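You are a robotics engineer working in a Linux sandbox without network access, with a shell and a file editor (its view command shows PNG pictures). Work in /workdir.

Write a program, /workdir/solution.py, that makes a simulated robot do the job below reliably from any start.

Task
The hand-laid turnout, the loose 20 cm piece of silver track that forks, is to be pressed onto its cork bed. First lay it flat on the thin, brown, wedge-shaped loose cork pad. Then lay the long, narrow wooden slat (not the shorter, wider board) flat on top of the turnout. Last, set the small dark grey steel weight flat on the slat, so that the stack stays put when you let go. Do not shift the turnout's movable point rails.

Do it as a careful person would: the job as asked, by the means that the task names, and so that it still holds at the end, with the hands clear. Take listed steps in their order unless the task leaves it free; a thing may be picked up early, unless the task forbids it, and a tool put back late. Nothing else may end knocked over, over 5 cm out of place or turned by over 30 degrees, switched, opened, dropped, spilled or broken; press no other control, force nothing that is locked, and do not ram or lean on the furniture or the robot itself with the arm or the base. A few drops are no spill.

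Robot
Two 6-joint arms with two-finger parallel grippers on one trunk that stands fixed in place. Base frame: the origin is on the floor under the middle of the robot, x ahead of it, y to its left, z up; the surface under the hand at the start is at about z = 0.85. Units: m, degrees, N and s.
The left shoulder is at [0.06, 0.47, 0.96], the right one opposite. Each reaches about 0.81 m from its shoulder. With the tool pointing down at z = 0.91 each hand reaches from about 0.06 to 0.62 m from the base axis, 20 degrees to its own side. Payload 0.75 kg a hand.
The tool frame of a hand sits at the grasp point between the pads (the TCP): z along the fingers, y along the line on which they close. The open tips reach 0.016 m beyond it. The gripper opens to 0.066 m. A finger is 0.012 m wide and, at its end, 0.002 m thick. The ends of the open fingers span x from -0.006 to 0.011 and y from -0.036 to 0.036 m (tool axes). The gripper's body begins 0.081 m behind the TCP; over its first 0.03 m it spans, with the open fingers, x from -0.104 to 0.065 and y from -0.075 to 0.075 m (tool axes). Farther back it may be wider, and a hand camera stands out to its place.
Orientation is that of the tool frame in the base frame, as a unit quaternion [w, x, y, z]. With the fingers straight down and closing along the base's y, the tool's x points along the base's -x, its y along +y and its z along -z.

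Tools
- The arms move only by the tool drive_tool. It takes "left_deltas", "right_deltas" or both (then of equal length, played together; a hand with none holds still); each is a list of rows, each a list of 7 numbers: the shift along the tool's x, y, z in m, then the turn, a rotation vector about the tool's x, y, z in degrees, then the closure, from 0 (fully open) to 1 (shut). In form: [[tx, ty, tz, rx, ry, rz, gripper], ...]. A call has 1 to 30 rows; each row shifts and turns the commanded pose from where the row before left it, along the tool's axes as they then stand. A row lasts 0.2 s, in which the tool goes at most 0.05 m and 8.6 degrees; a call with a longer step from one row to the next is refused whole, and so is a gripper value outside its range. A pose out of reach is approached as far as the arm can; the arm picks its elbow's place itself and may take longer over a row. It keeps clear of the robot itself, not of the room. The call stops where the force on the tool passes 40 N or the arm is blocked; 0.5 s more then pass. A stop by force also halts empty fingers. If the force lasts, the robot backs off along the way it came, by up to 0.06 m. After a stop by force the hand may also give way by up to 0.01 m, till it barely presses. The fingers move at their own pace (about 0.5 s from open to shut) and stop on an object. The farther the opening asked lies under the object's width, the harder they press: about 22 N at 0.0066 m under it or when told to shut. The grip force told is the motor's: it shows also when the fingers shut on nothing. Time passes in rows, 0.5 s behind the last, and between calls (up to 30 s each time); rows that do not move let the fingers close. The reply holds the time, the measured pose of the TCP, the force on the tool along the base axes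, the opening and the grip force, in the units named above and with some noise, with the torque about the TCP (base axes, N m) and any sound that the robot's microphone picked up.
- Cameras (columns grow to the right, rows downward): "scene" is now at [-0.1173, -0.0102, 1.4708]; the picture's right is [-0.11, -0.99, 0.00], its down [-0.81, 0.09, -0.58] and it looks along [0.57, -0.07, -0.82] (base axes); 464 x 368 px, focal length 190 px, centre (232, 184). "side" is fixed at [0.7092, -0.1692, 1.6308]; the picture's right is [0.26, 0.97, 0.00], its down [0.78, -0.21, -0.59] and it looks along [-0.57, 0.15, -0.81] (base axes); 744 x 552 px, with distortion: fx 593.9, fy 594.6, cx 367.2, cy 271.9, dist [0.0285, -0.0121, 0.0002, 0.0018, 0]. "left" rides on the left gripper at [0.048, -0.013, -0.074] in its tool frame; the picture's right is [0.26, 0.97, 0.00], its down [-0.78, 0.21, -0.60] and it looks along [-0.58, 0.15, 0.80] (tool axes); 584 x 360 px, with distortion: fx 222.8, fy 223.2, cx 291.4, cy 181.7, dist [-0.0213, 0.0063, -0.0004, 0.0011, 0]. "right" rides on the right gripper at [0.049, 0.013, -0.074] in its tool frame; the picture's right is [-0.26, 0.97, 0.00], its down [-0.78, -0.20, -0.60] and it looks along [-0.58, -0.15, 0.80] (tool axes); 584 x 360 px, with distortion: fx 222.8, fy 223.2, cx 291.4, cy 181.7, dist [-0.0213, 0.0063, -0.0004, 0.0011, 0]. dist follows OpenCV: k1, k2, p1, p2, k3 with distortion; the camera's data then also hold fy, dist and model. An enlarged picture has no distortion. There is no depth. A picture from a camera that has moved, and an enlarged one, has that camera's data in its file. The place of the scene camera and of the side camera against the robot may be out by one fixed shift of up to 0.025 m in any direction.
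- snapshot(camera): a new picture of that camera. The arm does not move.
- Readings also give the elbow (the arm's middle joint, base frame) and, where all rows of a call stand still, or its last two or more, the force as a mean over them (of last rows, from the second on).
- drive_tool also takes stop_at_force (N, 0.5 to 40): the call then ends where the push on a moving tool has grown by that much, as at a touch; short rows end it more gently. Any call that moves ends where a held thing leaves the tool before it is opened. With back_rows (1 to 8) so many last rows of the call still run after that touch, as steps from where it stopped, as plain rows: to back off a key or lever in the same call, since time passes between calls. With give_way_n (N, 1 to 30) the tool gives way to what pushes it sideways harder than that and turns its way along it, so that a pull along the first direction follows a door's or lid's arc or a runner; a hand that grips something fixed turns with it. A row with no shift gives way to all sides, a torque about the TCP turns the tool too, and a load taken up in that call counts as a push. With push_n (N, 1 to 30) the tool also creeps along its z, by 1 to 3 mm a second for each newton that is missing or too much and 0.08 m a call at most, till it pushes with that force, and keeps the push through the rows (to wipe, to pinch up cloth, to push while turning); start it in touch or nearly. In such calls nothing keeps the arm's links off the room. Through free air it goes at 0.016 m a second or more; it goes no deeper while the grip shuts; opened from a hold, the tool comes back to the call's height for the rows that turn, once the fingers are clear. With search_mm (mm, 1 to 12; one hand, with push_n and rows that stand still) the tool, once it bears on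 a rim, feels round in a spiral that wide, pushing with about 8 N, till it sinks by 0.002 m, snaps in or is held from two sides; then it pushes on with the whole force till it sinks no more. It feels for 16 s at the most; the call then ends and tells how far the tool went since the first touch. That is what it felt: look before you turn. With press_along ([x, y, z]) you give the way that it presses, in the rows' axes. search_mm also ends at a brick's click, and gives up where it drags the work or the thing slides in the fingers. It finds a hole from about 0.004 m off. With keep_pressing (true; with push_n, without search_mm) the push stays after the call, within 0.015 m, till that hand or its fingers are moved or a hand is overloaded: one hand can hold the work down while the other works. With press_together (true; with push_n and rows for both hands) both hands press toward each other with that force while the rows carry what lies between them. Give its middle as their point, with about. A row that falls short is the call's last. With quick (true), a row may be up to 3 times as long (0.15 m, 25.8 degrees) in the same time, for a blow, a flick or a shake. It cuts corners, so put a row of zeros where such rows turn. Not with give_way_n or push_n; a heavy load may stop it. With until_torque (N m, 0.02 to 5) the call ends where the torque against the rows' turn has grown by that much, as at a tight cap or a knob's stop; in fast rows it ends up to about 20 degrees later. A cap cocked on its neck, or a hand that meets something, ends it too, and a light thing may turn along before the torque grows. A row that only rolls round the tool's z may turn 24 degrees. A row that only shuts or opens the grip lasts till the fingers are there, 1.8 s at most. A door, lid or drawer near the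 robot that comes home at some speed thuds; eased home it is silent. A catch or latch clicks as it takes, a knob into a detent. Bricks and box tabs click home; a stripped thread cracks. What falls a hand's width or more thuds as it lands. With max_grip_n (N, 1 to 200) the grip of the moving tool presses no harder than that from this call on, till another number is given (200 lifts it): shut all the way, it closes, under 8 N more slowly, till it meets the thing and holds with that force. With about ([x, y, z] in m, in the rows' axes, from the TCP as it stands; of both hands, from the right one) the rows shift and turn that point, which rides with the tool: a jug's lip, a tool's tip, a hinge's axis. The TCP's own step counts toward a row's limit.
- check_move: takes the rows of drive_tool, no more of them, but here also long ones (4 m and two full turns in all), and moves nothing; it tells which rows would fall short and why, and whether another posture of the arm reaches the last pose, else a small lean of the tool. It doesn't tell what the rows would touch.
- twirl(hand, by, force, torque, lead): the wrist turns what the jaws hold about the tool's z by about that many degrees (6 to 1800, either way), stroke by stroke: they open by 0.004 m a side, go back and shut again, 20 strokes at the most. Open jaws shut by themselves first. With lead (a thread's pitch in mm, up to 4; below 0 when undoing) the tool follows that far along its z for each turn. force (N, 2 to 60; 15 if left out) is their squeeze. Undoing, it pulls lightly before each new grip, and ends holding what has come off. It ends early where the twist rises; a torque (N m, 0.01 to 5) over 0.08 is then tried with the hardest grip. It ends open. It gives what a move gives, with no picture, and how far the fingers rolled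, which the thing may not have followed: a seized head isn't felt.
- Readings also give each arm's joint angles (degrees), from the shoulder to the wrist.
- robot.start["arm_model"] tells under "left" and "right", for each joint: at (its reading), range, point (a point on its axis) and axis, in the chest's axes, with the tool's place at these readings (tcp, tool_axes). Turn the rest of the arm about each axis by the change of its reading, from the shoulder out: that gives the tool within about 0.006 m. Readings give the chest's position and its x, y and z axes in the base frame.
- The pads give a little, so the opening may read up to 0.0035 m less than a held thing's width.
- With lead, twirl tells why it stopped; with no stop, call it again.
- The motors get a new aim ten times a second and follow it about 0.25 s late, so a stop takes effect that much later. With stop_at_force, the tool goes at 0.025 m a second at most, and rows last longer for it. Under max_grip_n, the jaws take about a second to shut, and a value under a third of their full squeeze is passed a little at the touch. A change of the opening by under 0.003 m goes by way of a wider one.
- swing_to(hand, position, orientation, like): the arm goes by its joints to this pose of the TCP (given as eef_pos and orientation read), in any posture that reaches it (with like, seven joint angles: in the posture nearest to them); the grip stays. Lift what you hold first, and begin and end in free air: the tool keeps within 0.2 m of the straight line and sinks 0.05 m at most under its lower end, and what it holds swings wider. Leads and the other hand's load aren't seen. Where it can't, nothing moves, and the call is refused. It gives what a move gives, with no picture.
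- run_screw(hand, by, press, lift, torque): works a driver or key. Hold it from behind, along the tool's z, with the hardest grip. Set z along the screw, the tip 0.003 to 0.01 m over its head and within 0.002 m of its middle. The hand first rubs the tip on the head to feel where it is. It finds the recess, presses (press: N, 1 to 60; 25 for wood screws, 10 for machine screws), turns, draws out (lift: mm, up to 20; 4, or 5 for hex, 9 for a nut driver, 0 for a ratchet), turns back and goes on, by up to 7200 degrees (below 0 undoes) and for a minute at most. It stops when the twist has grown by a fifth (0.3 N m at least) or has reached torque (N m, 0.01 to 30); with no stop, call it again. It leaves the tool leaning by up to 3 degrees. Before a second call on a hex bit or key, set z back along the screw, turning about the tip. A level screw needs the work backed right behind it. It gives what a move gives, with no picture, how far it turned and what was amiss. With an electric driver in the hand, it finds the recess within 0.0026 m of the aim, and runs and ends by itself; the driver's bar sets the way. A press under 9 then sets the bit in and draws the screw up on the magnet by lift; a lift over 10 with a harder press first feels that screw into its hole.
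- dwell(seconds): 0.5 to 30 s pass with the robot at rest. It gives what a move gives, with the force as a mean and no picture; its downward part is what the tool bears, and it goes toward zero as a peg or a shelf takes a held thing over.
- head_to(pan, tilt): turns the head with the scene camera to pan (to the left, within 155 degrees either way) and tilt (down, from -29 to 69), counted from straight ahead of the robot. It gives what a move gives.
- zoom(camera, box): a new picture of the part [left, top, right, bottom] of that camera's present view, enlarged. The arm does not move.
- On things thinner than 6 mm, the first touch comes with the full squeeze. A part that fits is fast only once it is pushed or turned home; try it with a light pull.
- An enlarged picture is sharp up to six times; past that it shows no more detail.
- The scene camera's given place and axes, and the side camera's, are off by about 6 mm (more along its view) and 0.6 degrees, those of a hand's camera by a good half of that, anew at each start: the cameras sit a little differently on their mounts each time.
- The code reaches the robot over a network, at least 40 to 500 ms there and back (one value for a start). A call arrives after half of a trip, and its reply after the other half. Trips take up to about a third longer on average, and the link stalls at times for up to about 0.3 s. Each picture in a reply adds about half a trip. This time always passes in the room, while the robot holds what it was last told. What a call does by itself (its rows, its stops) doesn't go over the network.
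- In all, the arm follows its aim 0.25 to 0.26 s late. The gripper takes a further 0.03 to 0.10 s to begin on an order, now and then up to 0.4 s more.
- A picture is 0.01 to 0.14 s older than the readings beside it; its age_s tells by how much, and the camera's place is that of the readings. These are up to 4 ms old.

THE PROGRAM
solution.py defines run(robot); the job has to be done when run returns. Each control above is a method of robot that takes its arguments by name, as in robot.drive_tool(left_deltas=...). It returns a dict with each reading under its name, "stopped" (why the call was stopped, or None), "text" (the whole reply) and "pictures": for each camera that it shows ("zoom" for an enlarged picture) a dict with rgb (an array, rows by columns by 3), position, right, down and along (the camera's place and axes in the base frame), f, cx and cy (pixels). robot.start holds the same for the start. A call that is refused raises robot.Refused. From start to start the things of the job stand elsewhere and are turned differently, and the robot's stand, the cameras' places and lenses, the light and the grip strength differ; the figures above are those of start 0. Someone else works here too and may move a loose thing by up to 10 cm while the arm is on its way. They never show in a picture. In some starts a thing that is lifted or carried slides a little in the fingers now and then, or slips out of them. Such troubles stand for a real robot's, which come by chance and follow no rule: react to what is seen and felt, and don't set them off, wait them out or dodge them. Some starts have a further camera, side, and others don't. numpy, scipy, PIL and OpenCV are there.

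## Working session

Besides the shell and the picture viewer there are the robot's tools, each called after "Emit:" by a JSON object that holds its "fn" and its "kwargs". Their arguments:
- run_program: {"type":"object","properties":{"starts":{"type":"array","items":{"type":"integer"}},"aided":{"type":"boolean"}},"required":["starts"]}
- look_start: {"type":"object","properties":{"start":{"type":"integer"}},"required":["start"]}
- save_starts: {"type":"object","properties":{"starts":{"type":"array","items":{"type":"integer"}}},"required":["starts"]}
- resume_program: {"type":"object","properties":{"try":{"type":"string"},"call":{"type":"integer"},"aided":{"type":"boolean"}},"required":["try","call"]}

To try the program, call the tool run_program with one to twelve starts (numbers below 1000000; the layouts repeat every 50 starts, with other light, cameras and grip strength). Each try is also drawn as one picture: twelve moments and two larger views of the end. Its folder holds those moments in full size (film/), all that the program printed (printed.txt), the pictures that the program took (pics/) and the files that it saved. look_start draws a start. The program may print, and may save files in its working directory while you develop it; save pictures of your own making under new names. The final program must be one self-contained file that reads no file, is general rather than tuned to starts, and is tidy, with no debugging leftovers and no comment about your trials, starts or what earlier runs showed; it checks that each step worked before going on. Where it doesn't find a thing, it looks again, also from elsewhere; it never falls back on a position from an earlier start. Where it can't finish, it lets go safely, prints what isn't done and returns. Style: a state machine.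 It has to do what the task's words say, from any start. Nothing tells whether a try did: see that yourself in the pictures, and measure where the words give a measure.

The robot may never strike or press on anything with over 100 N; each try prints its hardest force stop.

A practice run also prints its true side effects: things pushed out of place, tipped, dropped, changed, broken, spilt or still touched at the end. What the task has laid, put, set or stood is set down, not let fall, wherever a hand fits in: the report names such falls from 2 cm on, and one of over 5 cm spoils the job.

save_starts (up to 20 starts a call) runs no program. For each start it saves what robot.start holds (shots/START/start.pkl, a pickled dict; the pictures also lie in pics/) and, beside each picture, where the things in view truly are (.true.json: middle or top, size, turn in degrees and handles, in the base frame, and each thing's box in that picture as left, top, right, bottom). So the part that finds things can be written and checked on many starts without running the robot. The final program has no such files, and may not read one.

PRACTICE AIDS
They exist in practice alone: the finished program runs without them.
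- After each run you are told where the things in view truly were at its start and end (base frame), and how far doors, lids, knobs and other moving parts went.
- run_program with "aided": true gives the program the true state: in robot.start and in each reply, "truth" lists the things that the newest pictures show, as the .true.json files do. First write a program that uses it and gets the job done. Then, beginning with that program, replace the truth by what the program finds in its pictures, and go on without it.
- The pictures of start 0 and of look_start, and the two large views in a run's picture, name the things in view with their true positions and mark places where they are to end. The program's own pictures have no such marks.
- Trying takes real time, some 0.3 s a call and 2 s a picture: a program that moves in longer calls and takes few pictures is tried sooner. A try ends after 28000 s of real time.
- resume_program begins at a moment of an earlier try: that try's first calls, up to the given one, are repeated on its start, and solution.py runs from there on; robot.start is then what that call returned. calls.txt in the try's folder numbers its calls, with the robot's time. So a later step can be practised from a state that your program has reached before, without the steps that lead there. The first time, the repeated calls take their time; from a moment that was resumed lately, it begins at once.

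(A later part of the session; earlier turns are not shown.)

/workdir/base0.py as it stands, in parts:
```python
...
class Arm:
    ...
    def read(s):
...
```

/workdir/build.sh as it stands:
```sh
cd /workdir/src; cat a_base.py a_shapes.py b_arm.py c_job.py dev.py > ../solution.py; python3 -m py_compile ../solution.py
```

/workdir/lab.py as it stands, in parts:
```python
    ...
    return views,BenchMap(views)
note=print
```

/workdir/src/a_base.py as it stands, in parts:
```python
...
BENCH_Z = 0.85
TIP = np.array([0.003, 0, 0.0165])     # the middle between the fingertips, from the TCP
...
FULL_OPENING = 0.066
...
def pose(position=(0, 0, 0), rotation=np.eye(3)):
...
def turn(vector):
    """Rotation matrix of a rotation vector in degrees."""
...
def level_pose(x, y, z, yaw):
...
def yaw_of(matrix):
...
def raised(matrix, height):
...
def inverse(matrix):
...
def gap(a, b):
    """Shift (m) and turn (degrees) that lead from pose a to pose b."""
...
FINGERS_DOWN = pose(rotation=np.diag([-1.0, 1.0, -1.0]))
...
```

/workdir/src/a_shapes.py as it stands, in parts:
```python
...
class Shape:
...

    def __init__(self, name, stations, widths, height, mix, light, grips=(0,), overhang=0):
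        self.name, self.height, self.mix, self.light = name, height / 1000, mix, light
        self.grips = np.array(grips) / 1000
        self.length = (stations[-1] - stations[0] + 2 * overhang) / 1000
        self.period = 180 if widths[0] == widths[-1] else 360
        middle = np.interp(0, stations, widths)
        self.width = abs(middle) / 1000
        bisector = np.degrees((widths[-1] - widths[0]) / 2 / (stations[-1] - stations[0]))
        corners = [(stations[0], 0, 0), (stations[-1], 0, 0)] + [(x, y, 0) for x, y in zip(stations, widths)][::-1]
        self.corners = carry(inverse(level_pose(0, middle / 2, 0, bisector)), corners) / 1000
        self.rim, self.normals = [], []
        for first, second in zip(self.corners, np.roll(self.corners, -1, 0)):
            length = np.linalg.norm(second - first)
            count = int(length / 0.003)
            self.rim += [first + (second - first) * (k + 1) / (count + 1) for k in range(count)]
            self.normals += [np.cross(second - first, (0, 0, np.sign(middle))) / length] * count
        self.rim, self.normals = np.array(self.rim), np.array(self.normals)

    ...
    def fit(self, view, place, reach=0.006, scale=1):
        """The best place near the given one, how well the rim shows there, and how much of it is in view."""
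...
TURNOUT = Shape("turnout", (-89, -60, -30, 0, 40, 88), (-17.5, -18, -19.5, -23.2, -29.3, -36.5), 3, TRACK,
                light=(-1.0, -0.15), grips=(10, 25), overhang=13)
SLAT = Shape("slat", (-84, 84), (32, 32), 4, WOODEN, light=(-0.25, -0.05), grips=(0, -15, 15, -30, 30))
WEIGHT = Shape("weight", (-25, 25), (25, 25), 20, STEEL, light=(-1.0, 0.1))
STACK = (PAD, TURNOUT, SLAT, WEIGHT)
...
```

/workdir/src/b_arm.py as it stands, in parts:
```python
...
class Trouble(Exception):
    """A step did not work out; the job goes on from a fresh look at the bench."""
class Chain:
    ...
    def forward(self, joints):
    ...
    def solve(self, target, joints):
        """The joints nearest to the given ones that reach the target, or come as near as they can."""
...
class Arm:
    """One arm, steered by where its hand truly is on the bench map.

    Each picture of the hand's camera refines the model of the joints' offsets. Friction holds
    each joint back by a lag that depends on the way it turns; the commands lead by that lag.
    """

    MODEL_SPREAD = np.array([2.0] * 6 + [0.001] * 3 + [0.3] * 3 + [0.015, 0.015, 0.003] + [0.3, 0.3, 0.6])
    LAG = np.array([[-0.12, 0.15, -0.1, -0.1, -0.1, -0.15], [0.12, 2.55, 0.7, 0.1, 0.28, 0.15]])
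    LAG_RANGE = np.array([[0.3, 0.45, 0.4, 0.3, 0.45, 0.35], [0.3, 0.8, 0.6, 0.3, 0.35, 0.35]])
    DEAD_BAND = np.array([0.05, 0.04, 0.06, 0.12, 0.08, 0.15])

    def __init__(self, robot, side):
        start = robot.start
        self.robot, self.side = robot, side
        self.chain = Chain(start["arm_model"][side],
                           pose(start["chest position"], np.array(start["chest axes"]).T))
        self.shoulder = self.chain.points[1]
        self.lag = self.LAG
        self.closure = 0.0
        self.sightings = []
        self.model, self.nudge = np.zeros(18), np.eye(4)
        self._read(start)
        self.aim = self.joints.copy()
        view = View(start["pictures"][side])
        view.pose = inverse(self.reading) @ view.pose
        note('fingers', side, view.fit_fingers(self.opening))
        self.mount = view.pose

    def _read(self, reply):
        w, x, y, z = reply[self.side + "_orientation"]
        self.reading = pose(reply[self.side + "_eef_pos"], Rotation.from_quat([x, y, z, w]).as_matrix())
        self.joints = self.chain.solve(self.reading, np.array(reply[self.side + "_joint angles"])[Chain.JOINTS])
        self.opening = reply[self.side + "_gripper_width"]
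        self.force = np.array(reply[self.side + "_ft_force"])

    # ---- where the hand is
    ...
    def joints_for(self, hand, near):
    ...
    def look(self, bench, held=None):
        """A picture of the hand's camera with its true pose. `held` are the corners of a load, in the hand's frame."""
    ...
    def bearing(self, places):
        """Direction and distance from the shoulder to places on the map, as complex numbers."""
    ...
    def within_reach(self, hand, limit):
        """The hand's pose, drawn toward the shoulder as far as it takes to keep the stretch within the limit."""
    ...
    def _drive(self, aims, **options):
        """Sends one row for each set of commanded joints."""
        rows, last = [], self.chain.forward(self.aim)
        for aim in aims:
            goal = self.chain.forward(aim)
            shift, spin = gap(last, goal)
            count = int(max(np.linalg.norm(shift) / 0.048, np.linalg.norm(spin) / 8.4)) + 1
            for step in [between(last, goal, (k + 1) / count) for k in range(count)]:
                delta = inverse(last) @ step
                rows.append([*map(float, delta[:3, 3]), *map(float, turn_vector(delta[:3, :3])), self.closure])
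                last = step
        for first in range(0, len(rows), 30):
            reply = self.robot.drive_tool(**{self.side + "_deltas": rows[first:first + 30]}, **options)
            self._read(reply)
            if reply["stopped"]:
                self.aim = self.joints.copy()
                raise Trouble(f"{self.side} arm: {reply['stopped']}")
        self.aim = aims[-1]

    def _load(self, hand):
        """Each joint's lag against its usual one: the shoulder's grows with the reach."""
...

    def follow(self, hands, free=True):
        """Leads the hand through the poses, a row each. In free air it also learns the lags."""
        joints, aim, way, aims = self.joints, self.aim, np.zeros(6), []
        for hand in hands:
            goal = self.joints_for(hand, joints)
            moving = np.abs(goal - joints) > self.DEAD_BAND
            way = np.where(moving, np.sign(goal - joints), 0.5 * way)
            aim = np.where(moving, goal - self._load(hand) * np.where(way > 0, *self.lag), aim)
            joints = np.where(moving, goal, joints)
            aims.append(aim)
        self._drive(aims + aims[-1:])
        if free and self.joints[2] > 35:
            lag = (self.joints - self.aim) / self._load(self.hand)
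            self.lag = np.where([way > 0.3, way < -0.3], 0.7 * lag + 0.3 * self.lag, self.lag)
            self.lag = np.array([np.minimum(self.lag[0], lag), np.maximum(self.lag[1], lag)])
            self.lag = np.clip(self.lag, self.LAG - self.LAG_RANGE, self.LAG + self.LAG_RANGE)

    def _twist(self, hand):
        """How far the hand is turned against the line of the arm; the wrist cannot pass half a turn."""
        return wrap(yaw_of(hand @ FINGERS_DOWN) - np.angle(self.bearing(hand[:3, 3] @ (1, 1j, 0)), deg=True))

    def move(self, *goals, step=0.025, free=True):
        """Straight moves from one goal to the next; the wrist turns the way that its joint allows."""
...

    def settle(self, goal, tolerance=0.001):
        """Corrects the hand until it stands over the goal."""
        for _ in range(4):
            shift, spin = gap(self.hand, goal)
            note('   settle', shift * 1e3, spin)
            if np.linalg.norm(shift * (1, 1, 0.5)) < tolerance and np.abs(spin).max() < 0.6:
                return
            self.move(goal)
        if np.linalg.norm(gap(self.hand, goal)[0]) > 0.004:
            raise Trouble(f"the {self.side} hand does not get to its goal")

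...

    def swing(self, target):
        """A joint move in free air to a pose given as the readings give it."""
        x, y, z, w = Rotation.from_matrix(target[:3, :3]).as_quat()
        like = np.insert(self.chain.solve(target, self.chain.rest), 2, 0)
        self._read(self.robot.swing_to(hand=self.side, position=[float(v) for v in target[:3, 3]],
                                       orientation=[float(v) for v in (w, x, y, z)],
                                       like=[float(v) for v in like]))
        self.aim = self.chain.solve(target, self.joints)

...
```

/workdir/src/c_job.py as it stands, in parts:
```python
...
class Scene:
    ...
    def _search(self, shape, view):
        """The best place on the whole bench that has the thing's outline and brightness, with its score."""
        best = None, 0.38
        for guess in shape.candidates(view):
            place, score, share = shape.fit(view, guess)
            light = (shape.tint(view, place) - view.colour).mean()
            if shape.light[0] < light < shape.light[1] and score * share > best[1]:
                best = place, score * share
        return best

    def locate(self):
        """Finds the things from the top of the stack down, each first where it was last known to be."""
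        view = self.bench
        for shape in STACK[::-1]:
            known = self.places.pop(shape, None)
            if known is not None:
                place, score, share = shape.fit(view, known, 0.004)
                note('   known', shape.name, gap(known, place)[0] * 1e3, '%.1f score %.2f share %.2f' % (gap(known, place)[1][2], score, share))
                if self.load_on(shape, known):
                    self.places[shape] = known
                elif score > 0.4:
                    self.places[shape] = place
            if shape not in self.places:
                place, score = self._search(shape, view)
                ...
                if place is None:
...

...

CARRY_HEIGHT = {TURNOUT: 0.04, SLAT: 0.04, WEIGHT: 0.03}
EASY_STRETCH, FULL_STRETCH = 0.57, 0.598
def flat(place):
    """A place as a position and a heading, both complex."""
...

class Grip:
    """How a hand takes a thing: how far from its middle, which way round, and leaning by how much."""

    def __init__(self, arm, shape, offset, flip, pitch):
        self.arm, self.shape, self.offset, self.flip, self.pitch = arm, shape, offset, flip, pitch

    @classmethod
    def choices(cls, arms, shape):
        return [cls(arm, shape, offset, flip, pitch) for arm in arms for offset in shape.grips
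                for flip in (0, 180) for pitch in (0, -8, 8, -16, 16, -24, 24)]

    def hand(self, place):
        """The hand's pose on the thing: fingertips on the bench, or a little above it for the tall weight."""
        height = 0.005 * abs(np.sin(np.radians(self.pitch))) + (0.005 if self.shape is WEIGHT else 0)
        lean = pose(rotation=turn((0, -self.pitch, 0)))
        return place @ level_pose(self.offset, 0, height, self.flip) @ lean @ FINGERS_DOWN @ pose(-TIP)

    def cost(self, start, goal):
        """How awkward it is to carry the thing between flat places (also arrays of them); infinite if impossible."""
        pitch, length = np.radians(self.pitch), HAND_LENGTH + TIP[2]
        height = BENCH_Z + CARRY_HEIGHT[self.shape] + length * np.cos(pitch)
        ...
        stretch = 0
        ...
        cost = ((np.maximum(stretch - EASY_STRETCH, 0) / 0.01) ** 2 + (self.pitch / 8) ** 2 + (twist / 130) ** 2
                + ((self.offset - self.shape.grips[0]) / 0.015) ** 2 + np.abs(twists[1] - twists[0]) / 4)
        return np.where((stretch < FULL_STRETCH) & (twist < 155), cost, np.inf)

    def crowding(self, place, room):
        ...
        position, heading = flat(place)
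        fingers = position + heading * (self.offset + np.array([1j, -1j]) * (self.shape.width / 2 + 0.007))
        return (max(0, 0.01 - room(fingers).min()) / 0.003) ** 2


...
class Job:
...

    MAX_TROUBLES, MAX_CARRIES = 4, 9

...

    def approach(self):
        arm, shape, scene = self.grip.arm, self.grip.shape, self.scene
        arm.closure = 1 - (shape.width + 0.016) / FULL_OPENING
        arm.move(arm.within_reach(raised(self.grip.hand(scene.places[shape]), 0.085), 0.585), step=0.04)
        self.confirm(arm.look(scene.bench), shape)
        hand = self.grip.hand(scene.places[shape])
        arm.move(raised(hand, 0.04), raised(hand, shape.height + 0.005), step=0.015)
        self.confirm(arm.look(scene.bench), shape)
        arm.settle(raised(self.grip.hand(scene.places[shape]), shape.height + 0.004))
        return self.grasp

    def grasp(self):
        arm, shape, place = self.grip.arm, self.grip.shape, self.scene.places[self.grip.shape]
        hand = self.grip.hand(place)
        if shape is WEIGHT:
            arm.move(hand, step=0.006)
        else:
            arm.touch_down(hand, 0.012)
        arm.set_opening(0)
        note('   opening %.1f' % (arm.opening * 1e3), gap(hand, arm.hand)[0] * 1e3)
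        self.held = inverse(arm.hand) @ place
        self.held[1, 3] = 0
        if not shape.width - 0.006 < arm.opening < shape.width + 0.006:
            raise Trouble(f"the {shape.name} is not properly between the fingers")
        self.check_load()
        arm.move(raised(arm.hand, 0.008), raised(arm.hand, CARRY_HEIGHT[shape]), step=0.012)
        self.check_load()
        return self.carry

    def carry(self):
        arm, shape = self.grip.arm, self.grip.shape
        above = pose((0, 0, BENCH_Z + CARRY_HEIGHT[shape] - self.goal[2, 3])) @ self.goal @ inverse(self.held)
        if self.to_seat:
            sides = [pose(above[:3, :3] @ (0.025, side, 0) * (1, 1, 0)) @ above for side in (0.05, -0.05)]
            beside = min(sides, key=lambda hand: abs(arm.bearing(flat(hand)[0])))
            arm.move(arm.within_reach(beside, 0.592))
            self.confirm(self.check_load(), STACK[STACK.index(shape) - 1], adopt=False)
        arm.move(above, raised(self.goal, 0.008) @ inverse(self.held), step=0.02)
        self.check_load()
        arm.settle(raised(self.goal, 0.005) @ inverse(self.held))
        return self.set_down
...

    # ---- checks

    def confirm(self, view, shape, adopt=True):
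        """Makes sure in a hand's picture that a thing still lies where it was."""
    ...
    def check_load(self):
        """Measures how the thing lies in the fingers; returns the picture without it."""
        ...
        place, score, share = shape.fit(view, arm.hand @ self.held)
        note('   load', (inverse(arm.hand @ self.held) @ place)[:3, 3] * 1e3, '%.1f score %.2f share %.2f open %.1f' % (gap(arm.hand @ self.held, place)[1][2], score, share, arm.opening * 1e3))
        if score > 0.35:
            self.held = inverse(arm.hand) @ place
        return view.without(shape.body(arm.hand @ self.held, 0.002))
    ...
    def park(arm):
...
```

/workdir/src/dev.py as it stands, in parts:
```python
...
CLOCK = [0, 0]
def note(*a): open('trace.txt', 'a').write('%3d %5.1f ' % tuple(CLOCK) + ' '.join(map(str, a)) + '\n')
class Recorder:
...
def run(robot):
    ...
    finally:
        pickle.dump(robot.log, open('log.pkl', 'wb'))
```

View /workdir/v/s1.png

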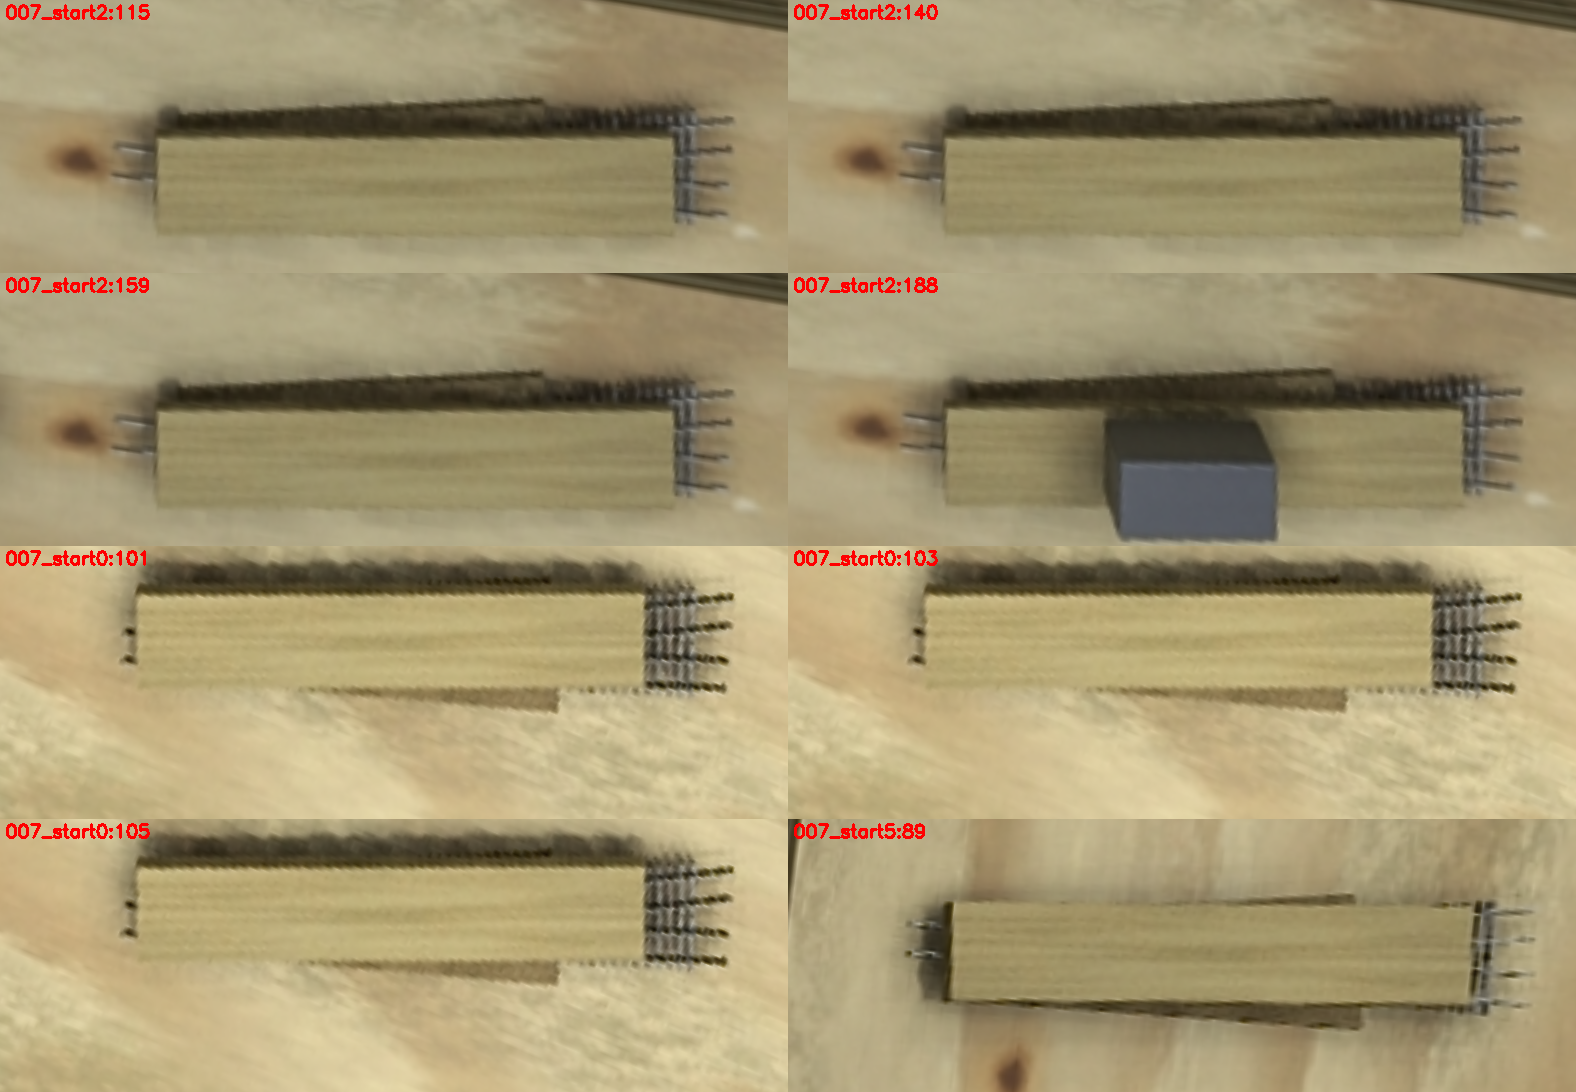

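```bash
cd /workdir && cp -r src src_v1 && python3 - <<'E'
p='src/b_arm.py'; s=open(p).read()
a=s.index('    MODEL_SPREAD ='); b=s.index('    def __init__(self, robot, side):')
s=s[:a]+'''    MODEL_SPREAD = np.array([2.0] * 6 + [0.001] * 3 + [0.3] * 3 + [0.015, 0.015, 0.003] + [0.3, 0.3, 0.6])
    LAG = np.array([[-0.15, 0.28, -0.03, -0.1, -0.3, -0.15],       # of a joint that turns up
                    [0.15, 2.45, 0.85, 0.1, 0.22, 0.15]])          # of one that turns down
    DEAD_BAND = np.array([0.08, 0.25, 0.15, 0.2, 0.2, 0.3])        # no joint is reversed for less

'''+s[b:]
s=s.replace('''        self.lag = self.LAG
        self.closure = 0.0
''','''        self.lag, self.drift, self.way = self.LAG, np.zeros((2, 6)), np.zeros(6)
        self.asked_opening = FULL_OPENING
''')
s=s.replace('''        self.force = np.array(reply[self.side + "_ft_force"])
''','''        self.grip_force = reply[self.side + "_grasp_force"]
''')
s=s.replace('''        rows, last = [], self.chain.forward(self.aim)
''','''        rows, last = [], self.chain.forward(self.aim)
        closure = float(np.clip(1 - self.asked_opening / FULL_OPENING, 0, 1))
''').replace("self.closure])","closure])")
s=s.replace('''                self.aim = self.joints.copy()
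                raise''','''                self.aim, self.way = self.joints.copy(), np.zeros(6)
                raise''')
a=s.index('    def follow('); b=s.index('    def _twist(')
s=s[:a]+'''    def follow(self, hands, free):
        """Leads the hand through the poses, a row each. In free air it also learns the lags."""
        joints, aim, aims, start = self.joints, self.aim, [], self.hand[:3, 3]
        for hand in hands:
            goal = self.joints_for(hand, joints)
            moving = ((goal - joints) * self.way > 0) | (np.abs(goal - joints) > self.DEAD_BAND)
            self.way = np.where(moving, np.sign(goal - joints), self.way)
            lags = self._load(hand) * self.lag + np.exp(-np.linalg.norm(hand[:3, 3] - start) / 0.02) * self.drift
            aim = np.where(moving, goal - np.where(self.way > 0, *lags), aim)
            joints = np.where(moving, goal, joints)
            aims.append(aim)
        self._drive(aims + aims[-1:])
        if free:
            extra = np.clip(self.joints - self.aim - self._load(self.hand) * self.lag, -0.6, 0.6)
            extra *= [self.way > 0, self.way < 0]
            self.lag, self.drift = self.lag + 0.12 * extra, 0.7 * extra

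'''+s[b:]
a=s.index('    def settle('); b=s.index('    def swing(')
s=s[:a]+'''    def height_over(self, goal):
        return self.hand[2, 3] - goal[2, 3]

    def settle(self, goal, height):
        """Corrects the hand until it stands over the goal, at the height or a little under it."""
        for _ in range(6):
            shift, spin = gap(self.hand, goal)
            now = self.height_over(goal)
            note('   settle', shift * 1e3, spin)
            if np.hypot(*shift[:2]) < 0.0013 and np.abs(spin).max() < 0.7 and -0.003 < now - height < 0.0015:
                return
            self.move(raised(goal, now - 0.0003 if -0.002 < now - height < 0 else height), step=0.003)
        if np.hypot(*gap(self.hand, goal)[0][:2]) > 0.004:
            raise Trouble(f"the {self.side} hand does not get to its goal")

    def _sink(self, goal, depth):
        """Lowers the hand toward the goal and past it, yielding the height asked for after each small step."""
        height = self.height_over(goal)
        while height > -depth:
            height = min(height, self.height_over(goal)) - np.clip(height / 3, 0.001, 0.004)
            self.move(raised(goal, height), step=0.002, free=height > 0.003)
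            note('   down %.1f' % (height * 1e3), gap(goal, self.hand)[0] * 1e3, gap(goal, self.hand)[1])
            yield height

    def lower(self, goal):
        """Lowers the hand until it is at the goal or no longer follows."""
        for height in self._sink(goal, 0.003):
            if not 0.0007 < self.height_over(goal) < height + 0.003:
                return

    def touch(self, goal, opening):
        """Lowers the hand until the fingertips rub, which shows as force in a short closing stroke."""
        self.asked_opening = opening + 0.0035
        for height in self._sink(goal, 0.008):
            if min(height, self.height_over(goal)) < 0.002:
                self.set_opening(opening)
                note('   rub %.1f %.1f' % (self.grip_force, 1e3 * (self.opening - opening)))
                if self.grip_force > 0.9:
                    return
                self.asked_opening = opening + 0.0035
        raise Trouble(f"the {self.side} hand finds nothing to land on")

'''+s[b:]
a=s.index('        self.aim = self.chain.solve(target, self.joints)')
s=s[:a]+'''        self.aim, self.way = self.chain.solve(target, self.joints), np.zeros(6)

    def set_opening(self, opening, limit=200):
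        self.asked_opening = opening
        self._drive([self.aim], max_grip_n=limit)

    def pinch(self, width):
        """Closes slowly, so as not to jolt the thing, and squeezes once it is there. Tells whether it is."""
        for limit in (7, 7, 11, 16):
            self.set_opening(width - 0.005, limit)
            note('   pinch', limit, '%.1f %.1f' % (self.opening * 1e3, self.grip_force))
            if self.opening < width + 0.001:
                break
        if abs(self.opening - width) < 0.003:
            self.set_opening(0)
            note('   squeeze %.1f %.1f' % (self.opening * 1e3, self.grip_force))
        return abs(self.opening - width) < 0.003
'''
open(p,'w').write(s)

p='src/a_shapes.py'; s=open(p).read()
a=s.index('    def __init__(self, name, stations'); b=s.index('        self.rim, self.normals = [], []')
s=s[:a]+'''    def __init__(self, name, stations, widths, height, mix, light, grips=(0,), overhang=0):
        def midway(station, half):
            """The frame midway between the sides over a stretch of them, and the width there."""
            near, middle, far = np.interp((station - half, station, station + half), stations, widths)
            return level_pose(station / 1000, middle / 2000, 0, np.degrees((far - near) / 4 / half)), abs(middle) / 1000

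        self.name, self.height, self.mix, self.light = name, height / 1000, mix, light
        self.length = (stations[-1] - stations[0] + 2 * overhang) / 1000
        self.period = 180 if widths[0] == widths[-1] else 360
        frame, self.width = midway(0, stations[-1])
        self.holds = [(inverse(frame) @ hold, width) for hold, width in (midway(station, 5) for station in grips)]
        corners = [(stations[0], 0, 0), (stations[-1], 0, 0)] + [(x, y, 0) for x, y in zip(stations, widths)][::-1]
        self.corners = carry(inverse(frame), np.array(corners) / 1000)
'''+s[b:]
s=s.replace("np.sign(middle)","np.sign(widths[0])").replace("grips=(10, 25)","grips=(-37, -47)").replace("grips=(0, -15, 15, -30, 30)","grips=(0, -15, 15, -30, 30, -50, 50)")
open(p,'w').write(s)
E
python3 - <<'E'
p='/workdir/src/c_job.py'; s=open(p).read()
a=s.index('class Grip:'); b=s.index('    def cost(')
s=s[:a]+'''class Grip:
    """How a hand takes a thing: at which of its holds, which way round, and leaning by how much."""

    def __init__(self, arm, shape, hold, flip, pitch):
        self.arm, self.shape, self.flip, self.pitch = arm, shape, flip, pitch
        self.frame, self.width = hold
        self.offset = self.frame[0, 3]

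    @classmethod
    def choices(cls, arms, shape):
        return [cls(arm, shape, hold, flip, pitch) for arm in arms for hold in shape.holds
                for flip in (0, 180) for pitch in (0, -8, 8, -16, 16, -24, 24)]

    def hand(self, place):
        """The hand's pose on the thing: fingertips level with its underside, or higher on the tall weight."""
        height = 0.0043 * abs(np.sin(np.radians(self.pitch))) + (0.004 if self.shape is WEIGHT else 0)
        lean = pose(rotation=turn((0, -self.pitch, 0)))
        return place @ self.frame @ level_pose(0, 0, height, self.flip) @ lean @ FINGERS_DOWN @ pose(-TIP)

'''+s[b:]
s=s.replace("((self.offset - self.shape.grips[0]) / 0.015) ** 2","((self.offset - self.shape.holds[0][0][0, 3]) / (0.005 if self.shape is TURNOUT else 0.015)) ** 2")
s=s.replace("(self.shape.width / 2 + 0.007)","(self.width / 2 + 0.007)")
s=s.replace("CARRY_HEIGHT = {TURNOUT: 0.04, SLAT: 0.04, WEIGHT: 0.03}","CARRY_HEIGHT = {TURNOUT: 0.033, SLAT: 0.036, WEIGHT: 0.028}")
a=s.index('    def approach(self):'); b=s.index('    # ---- checks')
s=s[:a]+'''    def approach(self):
        grip, arm, shape = self.grip, self.grip.arm, self.grip.shape
        hand = grip.hand(self.scene.places[shape])
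        arm.asked_opening = grip.width + 0.016
        arm.move(arm.within_reach(raised(hand, 0.085), 0.585), step=0.04)
        self.confirm(arm.look(self.scene.bench), shape)
        clear = 0.008 + (0.016 if shape is WEIGHT else 0.001)
        arm.move(raised(hand, clear + 0.025), raised(hand, clear + 0.005), step=0.012)
        self.confirm(arm.look(self.scene.bench), shape)
        arm.settle(hand, clear)
        return self.grasp

    def grasp(self):
        grip, arm, shape = self.grip, self.grip.arm, self.grip.shape
        place = self.scene.places[shape]
        hand = grip.hand(place)
        if shape is TURNOUT or shape is SLAT and place[2, 3] == BENCH_Z:
            arm.touch(hand, grip.width + 0.008)
        else:
            arm.lower(hand)
        if not arm.pinch(grip.width):
            raise Trouble(f"the {shape.name} is not properly between the fingers")
        note('   grasped', gap(hand, arm.hand)[0] * 1e3, gap(hand, arm.hand)[1])
        along, _, up = carry(inverse(place), arm.hand[:3, 3]) - carry(inverse(place), hand[:3, 3])
        self.held = inverse(hand) @ place @ pose((-along, 0, -up))
        arm.move(raised(arm.hand, 0.008), raised(arm.hand, BENCH_Z + CARRY_HEIGHT[shape] - place[2, 3]), step=0.01)
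        self.check_load()
        return self.carry

    def carry(self):
        arm, shape = self.grip.arm, self.grip.shape
        above = pose((0, 0, BENCH_Z + CARRY_HEIGHT[shape] - self.goal[2, 3])) @ self.goal @ inverse(self.held)
        if self.to_seat:
            sides = [pose(self.goal[:3, :3] @ (0, side, 0) + above[:3, :3] @ (0.025, 0, 0) * (1, 1, 0)) @ above
                     for side in (0.05, -0.05)]
            beside = min(sides, key=lambda hand: abs(arm.bearing(flat(hand)[0])))
            arm.move(arm.within_reach(beside, 0.592))
            self.confirm(self.check_load(), STACK[STACK.index(shape) - 1])
        arm.move(above, raised(self.goal, 0.013) @ inverse(self.held), step=0.015)
        self.check_load()
        arm.settle(self.goal @ inverse(self.held), 0.008)
        return self.set_down

    def set_down(self):
        arm, shape = self.grip.arm, self.grip.shape
        arm.lower(self.goal @ inverse(self.held))
        landed = arm.hand @ self.held
        note('   landed', gap(self.goal, landed)[0] * 1e3, gap(self.goal, landed)[1])
        self.scene.places[shape] = level_pose(*landed[:2, 3], self.goal[2, 3], yaw_of(landed))
        return self.let_go

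    def let_go(self):
        arm, self.held = self.grip.arm, None
        arm.set_opening(self.grip.width + 0.012)
        arm.move(raised(arm.hand, 0.01), raised(arm.hand, 0.03), arm.within_reach(raised(arm.hand, 0.09), 0.585),
                 step=0.015)
        self.park(arm)
        self.grip = None
        return self.survey

    def recover(self):
        """Puts back what the hand still holds and withdraws."""
        if self.grip is None:
            return self.survey
        if self.held is None or self.grip.arm.opening < self.grip.width - 0.004:
            return self.let_go
        self.goal, self.to_seat = self.scene.places[self.grip.shape], False
        return self.carry

'''+s[b:]
s=s.replace("def confirm(self, view, shape, adopt=True):","def confirm(self, view, shape):")
s=s.replace("        place, score, share = shape.fit(view, known, 0.004)\n        note('   confirm'","        place, score, share = shape.fit(view, known, 0.004)\n        note(dump=('confirm', view, shape.name, known))\n        note('   confirm'")
s=s.replace("        note('   load',","        note(dump=('load', view, shape.name, arm.hand @ self.held, arm.hand))\n        note('   load',")
s=s.replace("        if score > 0.35:\n            self.held","        if score > 0.55:\n            self.held")
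s=s.replace("                note('   known'","                note(dump=('known', view, shape.name, known))\n                note('   known'")
s=s.replace("elif score > 0.4:","elif score > 0.25:").replace("best = None, 0.38","best = None, 0.55")
s=s.replace("MAX_TROUBLES, MAX_CARRIES = 4, 9","MAX_TROUBLES, MAX_CARRIES = 5, 10")
open(p,'w').write(s)
p='/workdir/src/dev.py'; s=open(p).read()
s=s.replace("def note(*a): open","DUMPS = []\ndef note(*a, dump=None):\n    if dump: v = dump[1]; DUMPS.append((CLOCK[0], dump[0], dict(log=v.log.astype(np.float16), clear=v.clear, pose=v.pose, focal=v.focal, centre=v.centre, distortion=v.distortion), *dump[2:])); return\n    open")
s=s.replace("        pickle.dump(robot.log, open('log.pkl', 'wb'))","        pickle.dump(robot.log, open('log.pkl', 'wb')); pickle.dump(DUMPS, open('dumps.pkl', 'wb'))")
open(p,'w').write(s)
E
sed -i 's/^note=print/def note(*a,dump=None):\n    if a: print(*a)/' lab.py; sh build.sh; python3 -c "import solution"; python3 t14.py 2>&1 | tail -8; df -h /workdir | tail -1; du -sh runs
```

```text
Traceback (most recent call last):
  File "/workdir/t14.py", line 9, in <module>
    for r in RUNS[int(sys.argv[1]):int(sys.argv[2])]:
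                      ~~~~~~~~^^^
IndexError: list index out of range
/dev/vda        252G  2.5G   79G   3% /
940M	runs
```

Emit:
{"fn": "run_program", "kwargs": {"starts": [0,2,5,6,7,9], "aided": true}}

```text
start 0: the program ran to its end; ended at 433 s after 298 calls; force stops 0; side effects: none; picture: runs/012_start0/film.png
truly, at the start (base frame, m): hand-laid turnout middle [0.309, -0.06, 0.851], turned -90.0 degrees; cork turnout pad middle [0.403, -0.261, 0.851], turned -115.0 degrees; wooden slat middle [0.411, 0.111, 0.852], turned -118.0 degrees; steel gluing weight middle [0.227, 0.066, 0.86], turned -136.0 degrees; point blades middle [0.276, -0.052, 0.852], turned to 0.0 degrees (shut 0.0, open 1.0); sanding block middle [0.485, 0.275, 0.865], turned -86.0 degrees; tie stub middle [0.535, 0.074, 0.851], turned -40.0 degrees; glue spreader middle [0.56, 0.08, 0.852], turned -90.0 degrees; scrap of sandpaper middle [0.57, 0.026, 0.852]; track cleaning block middle [0.565, 0.28, 0.859], turned -82.0 degrees; needle file middle [0.579, -0.089, 0.851], turned -55.0 degrees; basswood tie board middle [0.472, -0.38, 0.851], turned -90.0 degrees; spool of solder middle [0.548, 0.38, 0.866], turned -90.0 degrees; nippers handle middle [0.674, 0.12, 0.857], turned to -0.0 degrees (shut 0.0, open 56.0); yellow foam shim middle [0.671, -0.041, 0.851], turned -90.0 degrees; offcut of ties middle [0.515, 0.46, 0.851], turned -75.0 degrees
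truly, at the end (base frame, m): hand-laid turnout middle [0.39, -0.258, 0.854], turned 161.0 degrees; cork turnout pad middle [0.407, -0.262, 0.851], turned -113.0 degrees; wooden slat middle [0.411, 0.111, 0.852], turned -118.0 degrees; steel gluing weight middle [0.227, 0.066, 0.86], turned -136.0 degrees; art brush middle [0.34, -0.535, 0.855], turned -2.0 degrees; point blades middle [0.409, -0.229, 0.855], turned to 0.1 degrees (shut 0.0, open 1.0); tie stain jar lid middle [0.34, -0.61, 0.895], turned -90.0 degrees; basswood tie board middle [0.472, -0.38, 0.851], turned -90.0 degrees; sanding block middle [0.485, 0.275, 0.865], turned -86.0 degrees; pencil middle [0.465, 0.5, 0.854], turned -87.0 degrees; tie stain jar middle [0.34, -0.61, 0.874], turned -90.0 degrees; offcut of ties middle [0.515, 0.46, 0.851], turned -75.0 degrees; spool of solder middle [0.548, 0.38, 0.866], turned -90.0 degrees; offcut of ties middle [0.53, 0.495, 0.851], turned -35.0 degrees; teaspoon middle [0.24, -0.65, 0.857], turned -85.0 degrees; track cleaning block middle [0.565, 0.28, 0.859], turned -82.0 degrees
truly, parts that move: point blades turns from 0 (shut) to 1 (open) degrees: 0 at the start, 0 to 0.3 on the way, 0.1 at the end; nippers handle turns from 0 (shut) to 56 (open) degrees: -0 at the start, -0 to -0 on the way, -0 at the end; throw bar slides from 0 (shut) to 2 (open) mm: 0 at the start, 0 to 0.4 on the way, 0.1 at the end
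carry: right arm: stopped in row 9 (right hand): the held thing left the tool; the commanded pose is now the measured one
approach: the turnout is not where it was
carry: right arm: stopped in row 1 (right hand): the held thing left the tool; the commanded pose is now the measured one

start 2: the program ran to its end; ended at 310 s after 199 calls; force stops 0; side effects: none; picture: runs/012_start2/film.png
truly, at the start (base frame, m): hand-laid turnout middle [0.359, -0.06, 0.851], turned -90.0 degrees; cork turnout pad middle [0.307, -0.247, 0.851], turned -102.0 degrees; wooden slat middle [0.454, 0.108, 0.852], turned -75.0 degrees; steel gluing weight middle [0.369, 0.104, 0.86], turned 73.0 degrees; point blades middle [0.326, -0.052, 0.852], turned to 0.0 degrees (shut 0.0, open 1.0); throw bar middle [0.273, -0.048, 0.851], slid to 0.0 (shut 0.0, open 0.002); basswood tie board middle [0.522, -0.38, 0.851], turned -90.0 degrees; sanding block middle [0.535, 0.275, 0.865], turned -86.0 degrees; dried glue flake middle [0.626, -0.116, 0.85], turned -90.0 degrees; tie stub middle [0.585, 0.074, 0.851], turned -40.0 degrees; needle file middle [0.629, -0.088, 0.851], turned -55.0 degrees; glue spreader middle [0.61, 0.08, 0.852], turned -90.0 degrees; scrap of sandpaper middle [0.62, 0.026, 0.852]; art brush middle [0.39, -0.535, 0.855], turned -2.0 degrees; track cleaning block middle [0.615, 0.28, 0.859], turned -82.0 degrees; black plastic chip middle [0.727, -0.098, 0.851], turned -90.0 degrees
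truly, at the end (base frame, m): hand-laid turnout middle [0.295, -0.246, 0.854], turned 177.0 degrees; cork turnout pad middle [0.306, -0.247, 0.851], turned -102.0 degrees; wooden slat middle [0.3, -0.248, 0.858], turned -96.0 degrees; steel gluing weight middle [0.298, -0.244, 0.87], turned 84.0 degrees; point blades middle [0.305, -0.213, 0.855], turned to 0.0 degrees (shut 0.0, open 1.0); throw bar middle [0.312, -0.161, 0.854], slid to 0.0 (shut 0.0, open 0.002); art brush middle [0.39, -0.535, 0.855], turned -2.0 degrees; tie stain jar lid middle [0.39, -0.61, 0.895], turned -90.0 degrees; tie stain jar middle [0.39, -0.61, 0.874], turned -90.0 degrees; basswood tie board middle [0.522, -0.38, 0.851], turned -90.0 degrees; sanding block middle [0.535, 0.275, 0.865], turned -86.0 degrees; pencil middle [0.515, 0.5, 0.854], turned -87.0 degrees; teaspoon middle [0.29, -0.65, 0.857], turned -85.0 degrees; offcut of ties middle [0.565, 0.46, 0.851], turned -75.0 degrees; spool of solder middle [0.598, 0.38, 0.866], turned -90.0 degrees; tumbler middle [0.49, -0.65, 0.896], turned -90.0 degrees
truly, parts that move: point blades turns from 0 (shut) to 1 (open) degrees: 0 at the start, 0 to 0 on the way, 0 at the end; throw bar slides from 0 (shut) to 2 (open) mm: 0 at the start, 0 to 0 on the way, 0 at the end; nippers handle turns from 0 (shut) to 56 (open) degrees: -0 at the start, -0 to -0 on the way, -0 at the end
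grasp: the right hand finds nothing to land on
Done: turnout on the pad, slat on the turnout, weight on the slat.

start 5: the program ran to its end; ended at 257 s after 142 calls; force stops 0; side effects: none; picture: runs/012_start5/film.png
truly, at the start (base frame, m): hand-laid turnout middle [0.359, -0.06, 0.851], turned -90.0 degrees; cork turnout pad middle [0.366, -0.191, 0.851], turned -11.0 degrees; wooden slat middle [0.395, 0.201, 0.852], turned 123.0 degrees; steel gluing weight middle [0.288, 0.06, 0.86], turned 4.0 degrees; point blades middle [0.326, -0.052, 0.852], turned to 0.0 degrees (shut 0.0, open 1.0); sanding block middle [0.535, 0.275, 0.865], turned -86.0 degrees; tie stub middle [0.585, 0.074, 0.851], turned -40.0 degrees; glue spreader middle [0.61, 0.08, 0.852], turned -90.0 degrees; track cleaning block middle [0.615, 0.28, 0.859], turned -82.0 degrees; scrap of sandpaper middle [0.62, 0.026, 0.852]; basswood tie board middle [0.522, -0.38, 0.851], turned -90.0 degrees; needle file middle [0.629, -0.088, 0.851], turned -55.0 degrees; spool of solder middle [0.598, 0.38, 0.866], turned -90.0 degrees; offcut of ties middle [0.565, 0.46, 0.851], turned -75.0 degrees; nippers handle middle [0.724, 0.12, 0.857], turned to -0.0 degrees (shut 0.0, open 56.0); pencil middle [0.515, 0.5, 0.854], turned -87.0 degrees
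truly, at the end (base frame, m): hand-laid turnout middle [0.363, -0.203, 0.854], turned -95.0 degrees; cork turnout pad middle [0.363, -0.196, 0.851], turned -17.0 degrees; wooden slat middle [0.362, -0.196, 0.858], turned -8.0 degrees; steel gluing weight middle [0.288, 0.06, 0.86], turned 4.0 degrees; point blades middle [0.33, -0.192, 0.855], turned to 0.0 degrees (shut 0.0, open 1.0); throw bar middle [0.279, -0.184, 0.854], slid to 0.0 (shut 0.0, open 0.002); basswood tie board middle [0.522, -0.38, 0.851], turned -90.0 degrees; needle file middle [0.629, -0.088, 0.851], turned -55.0 degrees; scrap of sandpaper middle [0.62, 0.026, 0.852]; art brush middle [0.39, -0.535, 0.855], turned -2.0 degrees; tie stub middle [0.585, 0.074, 0.851], turned -40.0 degrees; sanding block middle [0.535, 0.275, 0.865], turned -86.0 degrees; pencil middle [0.515, 0.5, 0.854], turned -87.0 degrees; glue spreader middle [0.61, 0.08, 0.852], turned -90.0 degrees; offcut of ties middle [0.565, 0.46, 0.851], turned -75.0 degrees; spool of solder middle [0.598, 0.38, 0.866], turned -90.0 degrees
truly, parts that move: point blades turns from 0 (shut) to 1 (open) degrees: 0 at the start, 0 to 0 on the way, 0 at the end; nippers handle turns from 0 (shut) to 56 (open) degrees: -0 at the start, -0 to -0 on the way, -0 at the end; throw bar slides from 0 (shut) to 2 (open) mm: 0 at the start, 0 to 0 on the way, 0 at the end
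approach: the turnout is not where it was
approach: the slat is not where it was
approach: the slat is not where it was
approach: the slat is not where it was
approach: the slat is not where it was
approach: the slat is not where it was

start 6: the program ran to its end; ended at 222 s after 141 calls; force stops 0; side effects: none; picture: runs/012_start6/film.png
truly, at the start (base frame, m): hand-laid turnout middle [0.359, -0.01, 0.851], turned -90.0 degrees; cork turnout pad middle [0.359, -0.203, 0.851], turned 94.0 degrees; wooden slat middle [0.447, 0.192, 0.852], turned -7.0 degrees; steel gluing weight middle [0.327, 0.084, 0.86], turned -121.0 degrees; point blades middle [0.326, -0.002, 0.852], turned to 0.0 degrees (shut 0.0, open 1.0); throw bar middle [0.273, 0.001, 0.851], slid to 0.0 (shut 0.0, open 0.002); tie stub middle [0.585, 0.124, 0.851], turned -40.0 degrees; glue spreader middle [0.61, 0.13, 0.852], turned -90.0 degrees; sanding block middle [0.535, 0.325, 0.865], turned -86.0 degrees; basswood tie board middle [0.522, -0.33, 0.851], turned -90.0 degrees; scrap of sandpaper middle [0.62, 0.076, 0.852]; needle file middle [0.629, -0.039, 0.851], turned -55.0 degrees; track cleaning block middle [0.615, 0.33, 0.859], turned -82.0 degrees; art brush middle [0.39, -0.485, 0.855], turned -2.0 degrees; nippers handle middle [0.724, 0.17, 0.857], turned to -0.0 degrees (shut 0.0, open 56.0); yellow foam shim middle [0.721, 0.009, 0.851], turned -90.0 degrees
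truly, at the end (base frame, m): hand-laid turnout middle [0.369, -0.201, 0.854], turned 9.0 degrees; cork turnout pad middle [0.358, -0.203, 0.851], turned 93.0 degrees; wooden slat middle [0.359, -0.2, 0.858], turned -85.0 degrees; steel gluing weight middle [0.357, -0.198, 0.87], turned -88.0 degrees; throw bar middle [0.371, -0.288, 0.854], slid to 0.0 (shut 0.0, open 0.002); point blades middle [0.366, -0.236, 0.855], turned to 0.0 degrees (shut 0.0, open 1.0); tie stain jar lid middle [0.39, -0.56, 0.895], turned -90.0 degrees; art brush middle [0.39, -0.485, 0.855], turned -2.0 degrees; tie stain jar middle [0.39, -0.56, 0.874], turned -90.0 degrees; teaspoon middle [0.29, -0.6, 0.857], turned -85.0 degrees; basswood tie board middle [0.522, -0.33, 0.851], turned -90.0 degrees; sanding block middle [0.535, 0.325, 0.865], turned -86.0 degrees; tumbler middle [0.49, -0.6, 0.896], turned -90.0 degrees; pencil middle [0.515, 0.55, 0.854], turned -87.0 degrees; paper cup middle [0.39, -0.69, 0.906], turned -90.0 degrees; spool of solder middle [0.598, 0.43, 0.866], turned -90.0 degrees
truly, parts that move: point blades turns from 0 (shut) to 1 (open) degrees: 0 at the start, 0 to 0 on the way, 0 at the end; throw bar slides from 0 (shut) to 2 (open) mm: 0 at the start, 0 to 0 on the way, 0 at the end; nippers handle turns from 0 (shut) to 56 (open) degrees: -0 at the start, -0 to -0 on the way, -0 at the end
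approach: the turnout is not where it was
Done: turnout on the pad, slat on the turnout, weight on the slat.

start 7: the program ran to its end; ended at 507 s after 313 calls; force stops 0; side effects: none; picture: runs/012_start7/film.png
truly, at the start (base frame, m): hand-laid turnout middle [0.359, -0.01, 0.851], turned -90.0 degrees; cork turnout pad middle [0.315, -0.157, 0.851], turned -140.0 degrees; wooden slat middle [0.398, 0.222, 0.852], turned 5.0 degrees; steel gluing weight middle [0.493, 0.05, 0.86], turned -14.0 degrees; throw bar middle [0.273, 0.002, 0.851], slid to 0.0 (shut 0.0, open 0.002); point blades middle [0.326, -0.002, 0.852], turned to 0.0 degrees (shut 0.0, open 1.0); sanding block middle [0.535, 0.325, 0.865], turned -86.0 degrees; glue spreader middle [0.61, 0.13, 0.852], turned -90.0 degrees; scrap of sandpaper middle [0.62, 0.076, 0.852]; basswood tie board middle [0.522, -0.33, 0.851], turned -90.0 degrees; needle file middle [0.629, -0.038, 0.851], turned -55.0 degrees; dried glue flake middle [0.626, -0.066, 0.85], turned -90.0 degrees
truly, at the end (base frame, m): hand-laid turnout middle [0.308, -0.147, 0.854], turned 138.0 degrees; cork turnout pad middle [0.311, -0.152, 0.851], turned -139.0 degrees; wooden slat middle [0.311, -0.154, 0.858], turned -134.0 degrees; steel gluing weight middle [0.283, 0.021, 0.86], turned -88.0 degrees; tie stain jar lid middle [0.39, -0.56, 0.895], turned -90.0 degrees; art brush middle [0.39, -0.485, 0.855], turned -2.0 degrees; tie stain jar middle [0.39, -0.56, 0.874], turned -90.0 degrees; point blades middle [0.336, -0.127, 0.855], turned to 0.0 degrees (shut 0.0, open 1.0); teaspoon middle [0.29, -0.6, 0.857], turned -85.0 degrees; sanding block middle [0.535, 0.325, 0.865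], turned -86.0 degrees; basswood tie board middle [0.522, -0.33, 0.851], turned -90.0 degrees; tumbler middle [0.49, -0.6, 0.896], turned -90.0 degrees; pencil middle [0.515, 0.55, 0.854], turned -87.0 degrees; paper cup middle [0.39, -0.69, 0.906], turned -90.0 degrees; offcut of ties middle [0.565, 0.51, 0.851], turned -75.0 degrees; spool of solder middle [0.598, 0.43, 0.866], turned -90.0 degrees
truly, parts that move: throw bar slides from 0 (shut) to 2 (open) mm: 0 at the start, 0 to 0 on the way, 0 at the end; point blades turns from 0 (shut) to 1 (open) degrees: 0 at the start, 0 to 0 on the way, 0 at the end; nippers handle turns from 0 (shut) to 56 (open) degrees: -0 at the start, -0 to -0 on the way, -0 at the end
approach: the turnout is not where it was

start 9: the program ran to its end; ended at 77 s after 45 calls; force stops 0; side effects: none; picture: runs/012_start9/film.png
truly, at the start (base frame, m): hand-laid turnout middle [0.359, -0.06, 0.851], turned -90.0 degrees; cork turnout pad middle [0.437, -0.16, 0.851], turned 76.0 degrees; wooden slat middle [0.427, 0.237, 0.852], turned -102.0 degrees; steel gluing weight middle [0.3, 0.151, 0.86], turned 91.0 degrees; throw bar middle [0.273, -0.048, 0.851], slid to 0.0 (shut 0.0, open 0.002); point blades middle [0.326, -0.052, 0.852], turned to 0.0 degrees (shut 0.0, open 1.0); sanding block middle [0.535, 0.275, 0.865], turned -86.0 degrees; tie stub middle [0.585, 0.074, 0.851], turned -40.0 degrees; glue spreader middle [0.61, 0.08, 0.852], turned -90.0 degrees; track cleaning block middle [0.615, 0.28, 0.859], turned -82.0 degrees; scrap of sandpaper middle [0.62, 0.026, 0.852]; needle file middle [0.629, -0.088, 0.851], turned -55.0 degrees; dried glue flake middle [0.626, -0.116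, 0.85], turned -90.0 degrees; spool of solder middle [0.598, 0.38, 0.866], turned -90.0 degrees; basswood tie board middle [0.522, -0.38, 0.851], turned -90.0 degrees
truly, at the end (base frame, m): hand-laid turnout middle [0.432, -0.077, 0.851], turned -98.0 degrees; cork turnout pad middle [0.437, -0.16, 0.851], turned 76.0 degrees; wooden slat middle [0.427, 0.237, 0.852], turned -102.0 degrees; steel gluing weight middle [0.3, 0.151, 0.86], turned 91.0 degrees; throw bar middle [0.349, -0.054, 0.851], slid to 0.0 (shut 0.0, open 0.002); point blades middle [0.4, -0.065, 0.852], turned to 0.0 degrees (shut 0.0, open 1.0); tie stub middle [0.585, 0.074, 0.851], turned -40.0 degrees; needle file middle [0.629, -0.088, 0.851], turned -55.0 degrees; scrap of sandpaper middle [0.62, 0.026, 0.852]; dried glue flake middle [0.626, -0.116, 0.85], turned -90.0 degrees; glue spreader middle [0.61, 0.08, 0.852], turned -90.0 degrees; sanding block middle [0.535, 0.275, 0.865], turned -86.0 degrees; pencil middle [0.515, 0.5, 0.854], turned -87.0 degrees; basswood tie board middle [0.522, -0.38, 0.851], turned -90.0 degrees; yellow foam shim middle [0.721, -0.041, 0.851], turned -90.0 degrees; black plastic chip middle [0.727, -0.098, 0.851], turned -90.0 degrees
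truly, parts that move: throw bar slides from 0 (shut) to 2 (open) mm: 0 at the start, 0 to 0 on the way, 0 at the end; point blades turns from 0 (shut) to 1 (open) degrees: 0 at the start, 0 to 0 on the way, 0 at the end
approach: the turnout is not where it was
approach: the turnout is not where it was
approach: the turnout is not where it was
approach: the turnout is not where it was
approach: the turnout is not where it was
approach: the turnout is not where it was
```

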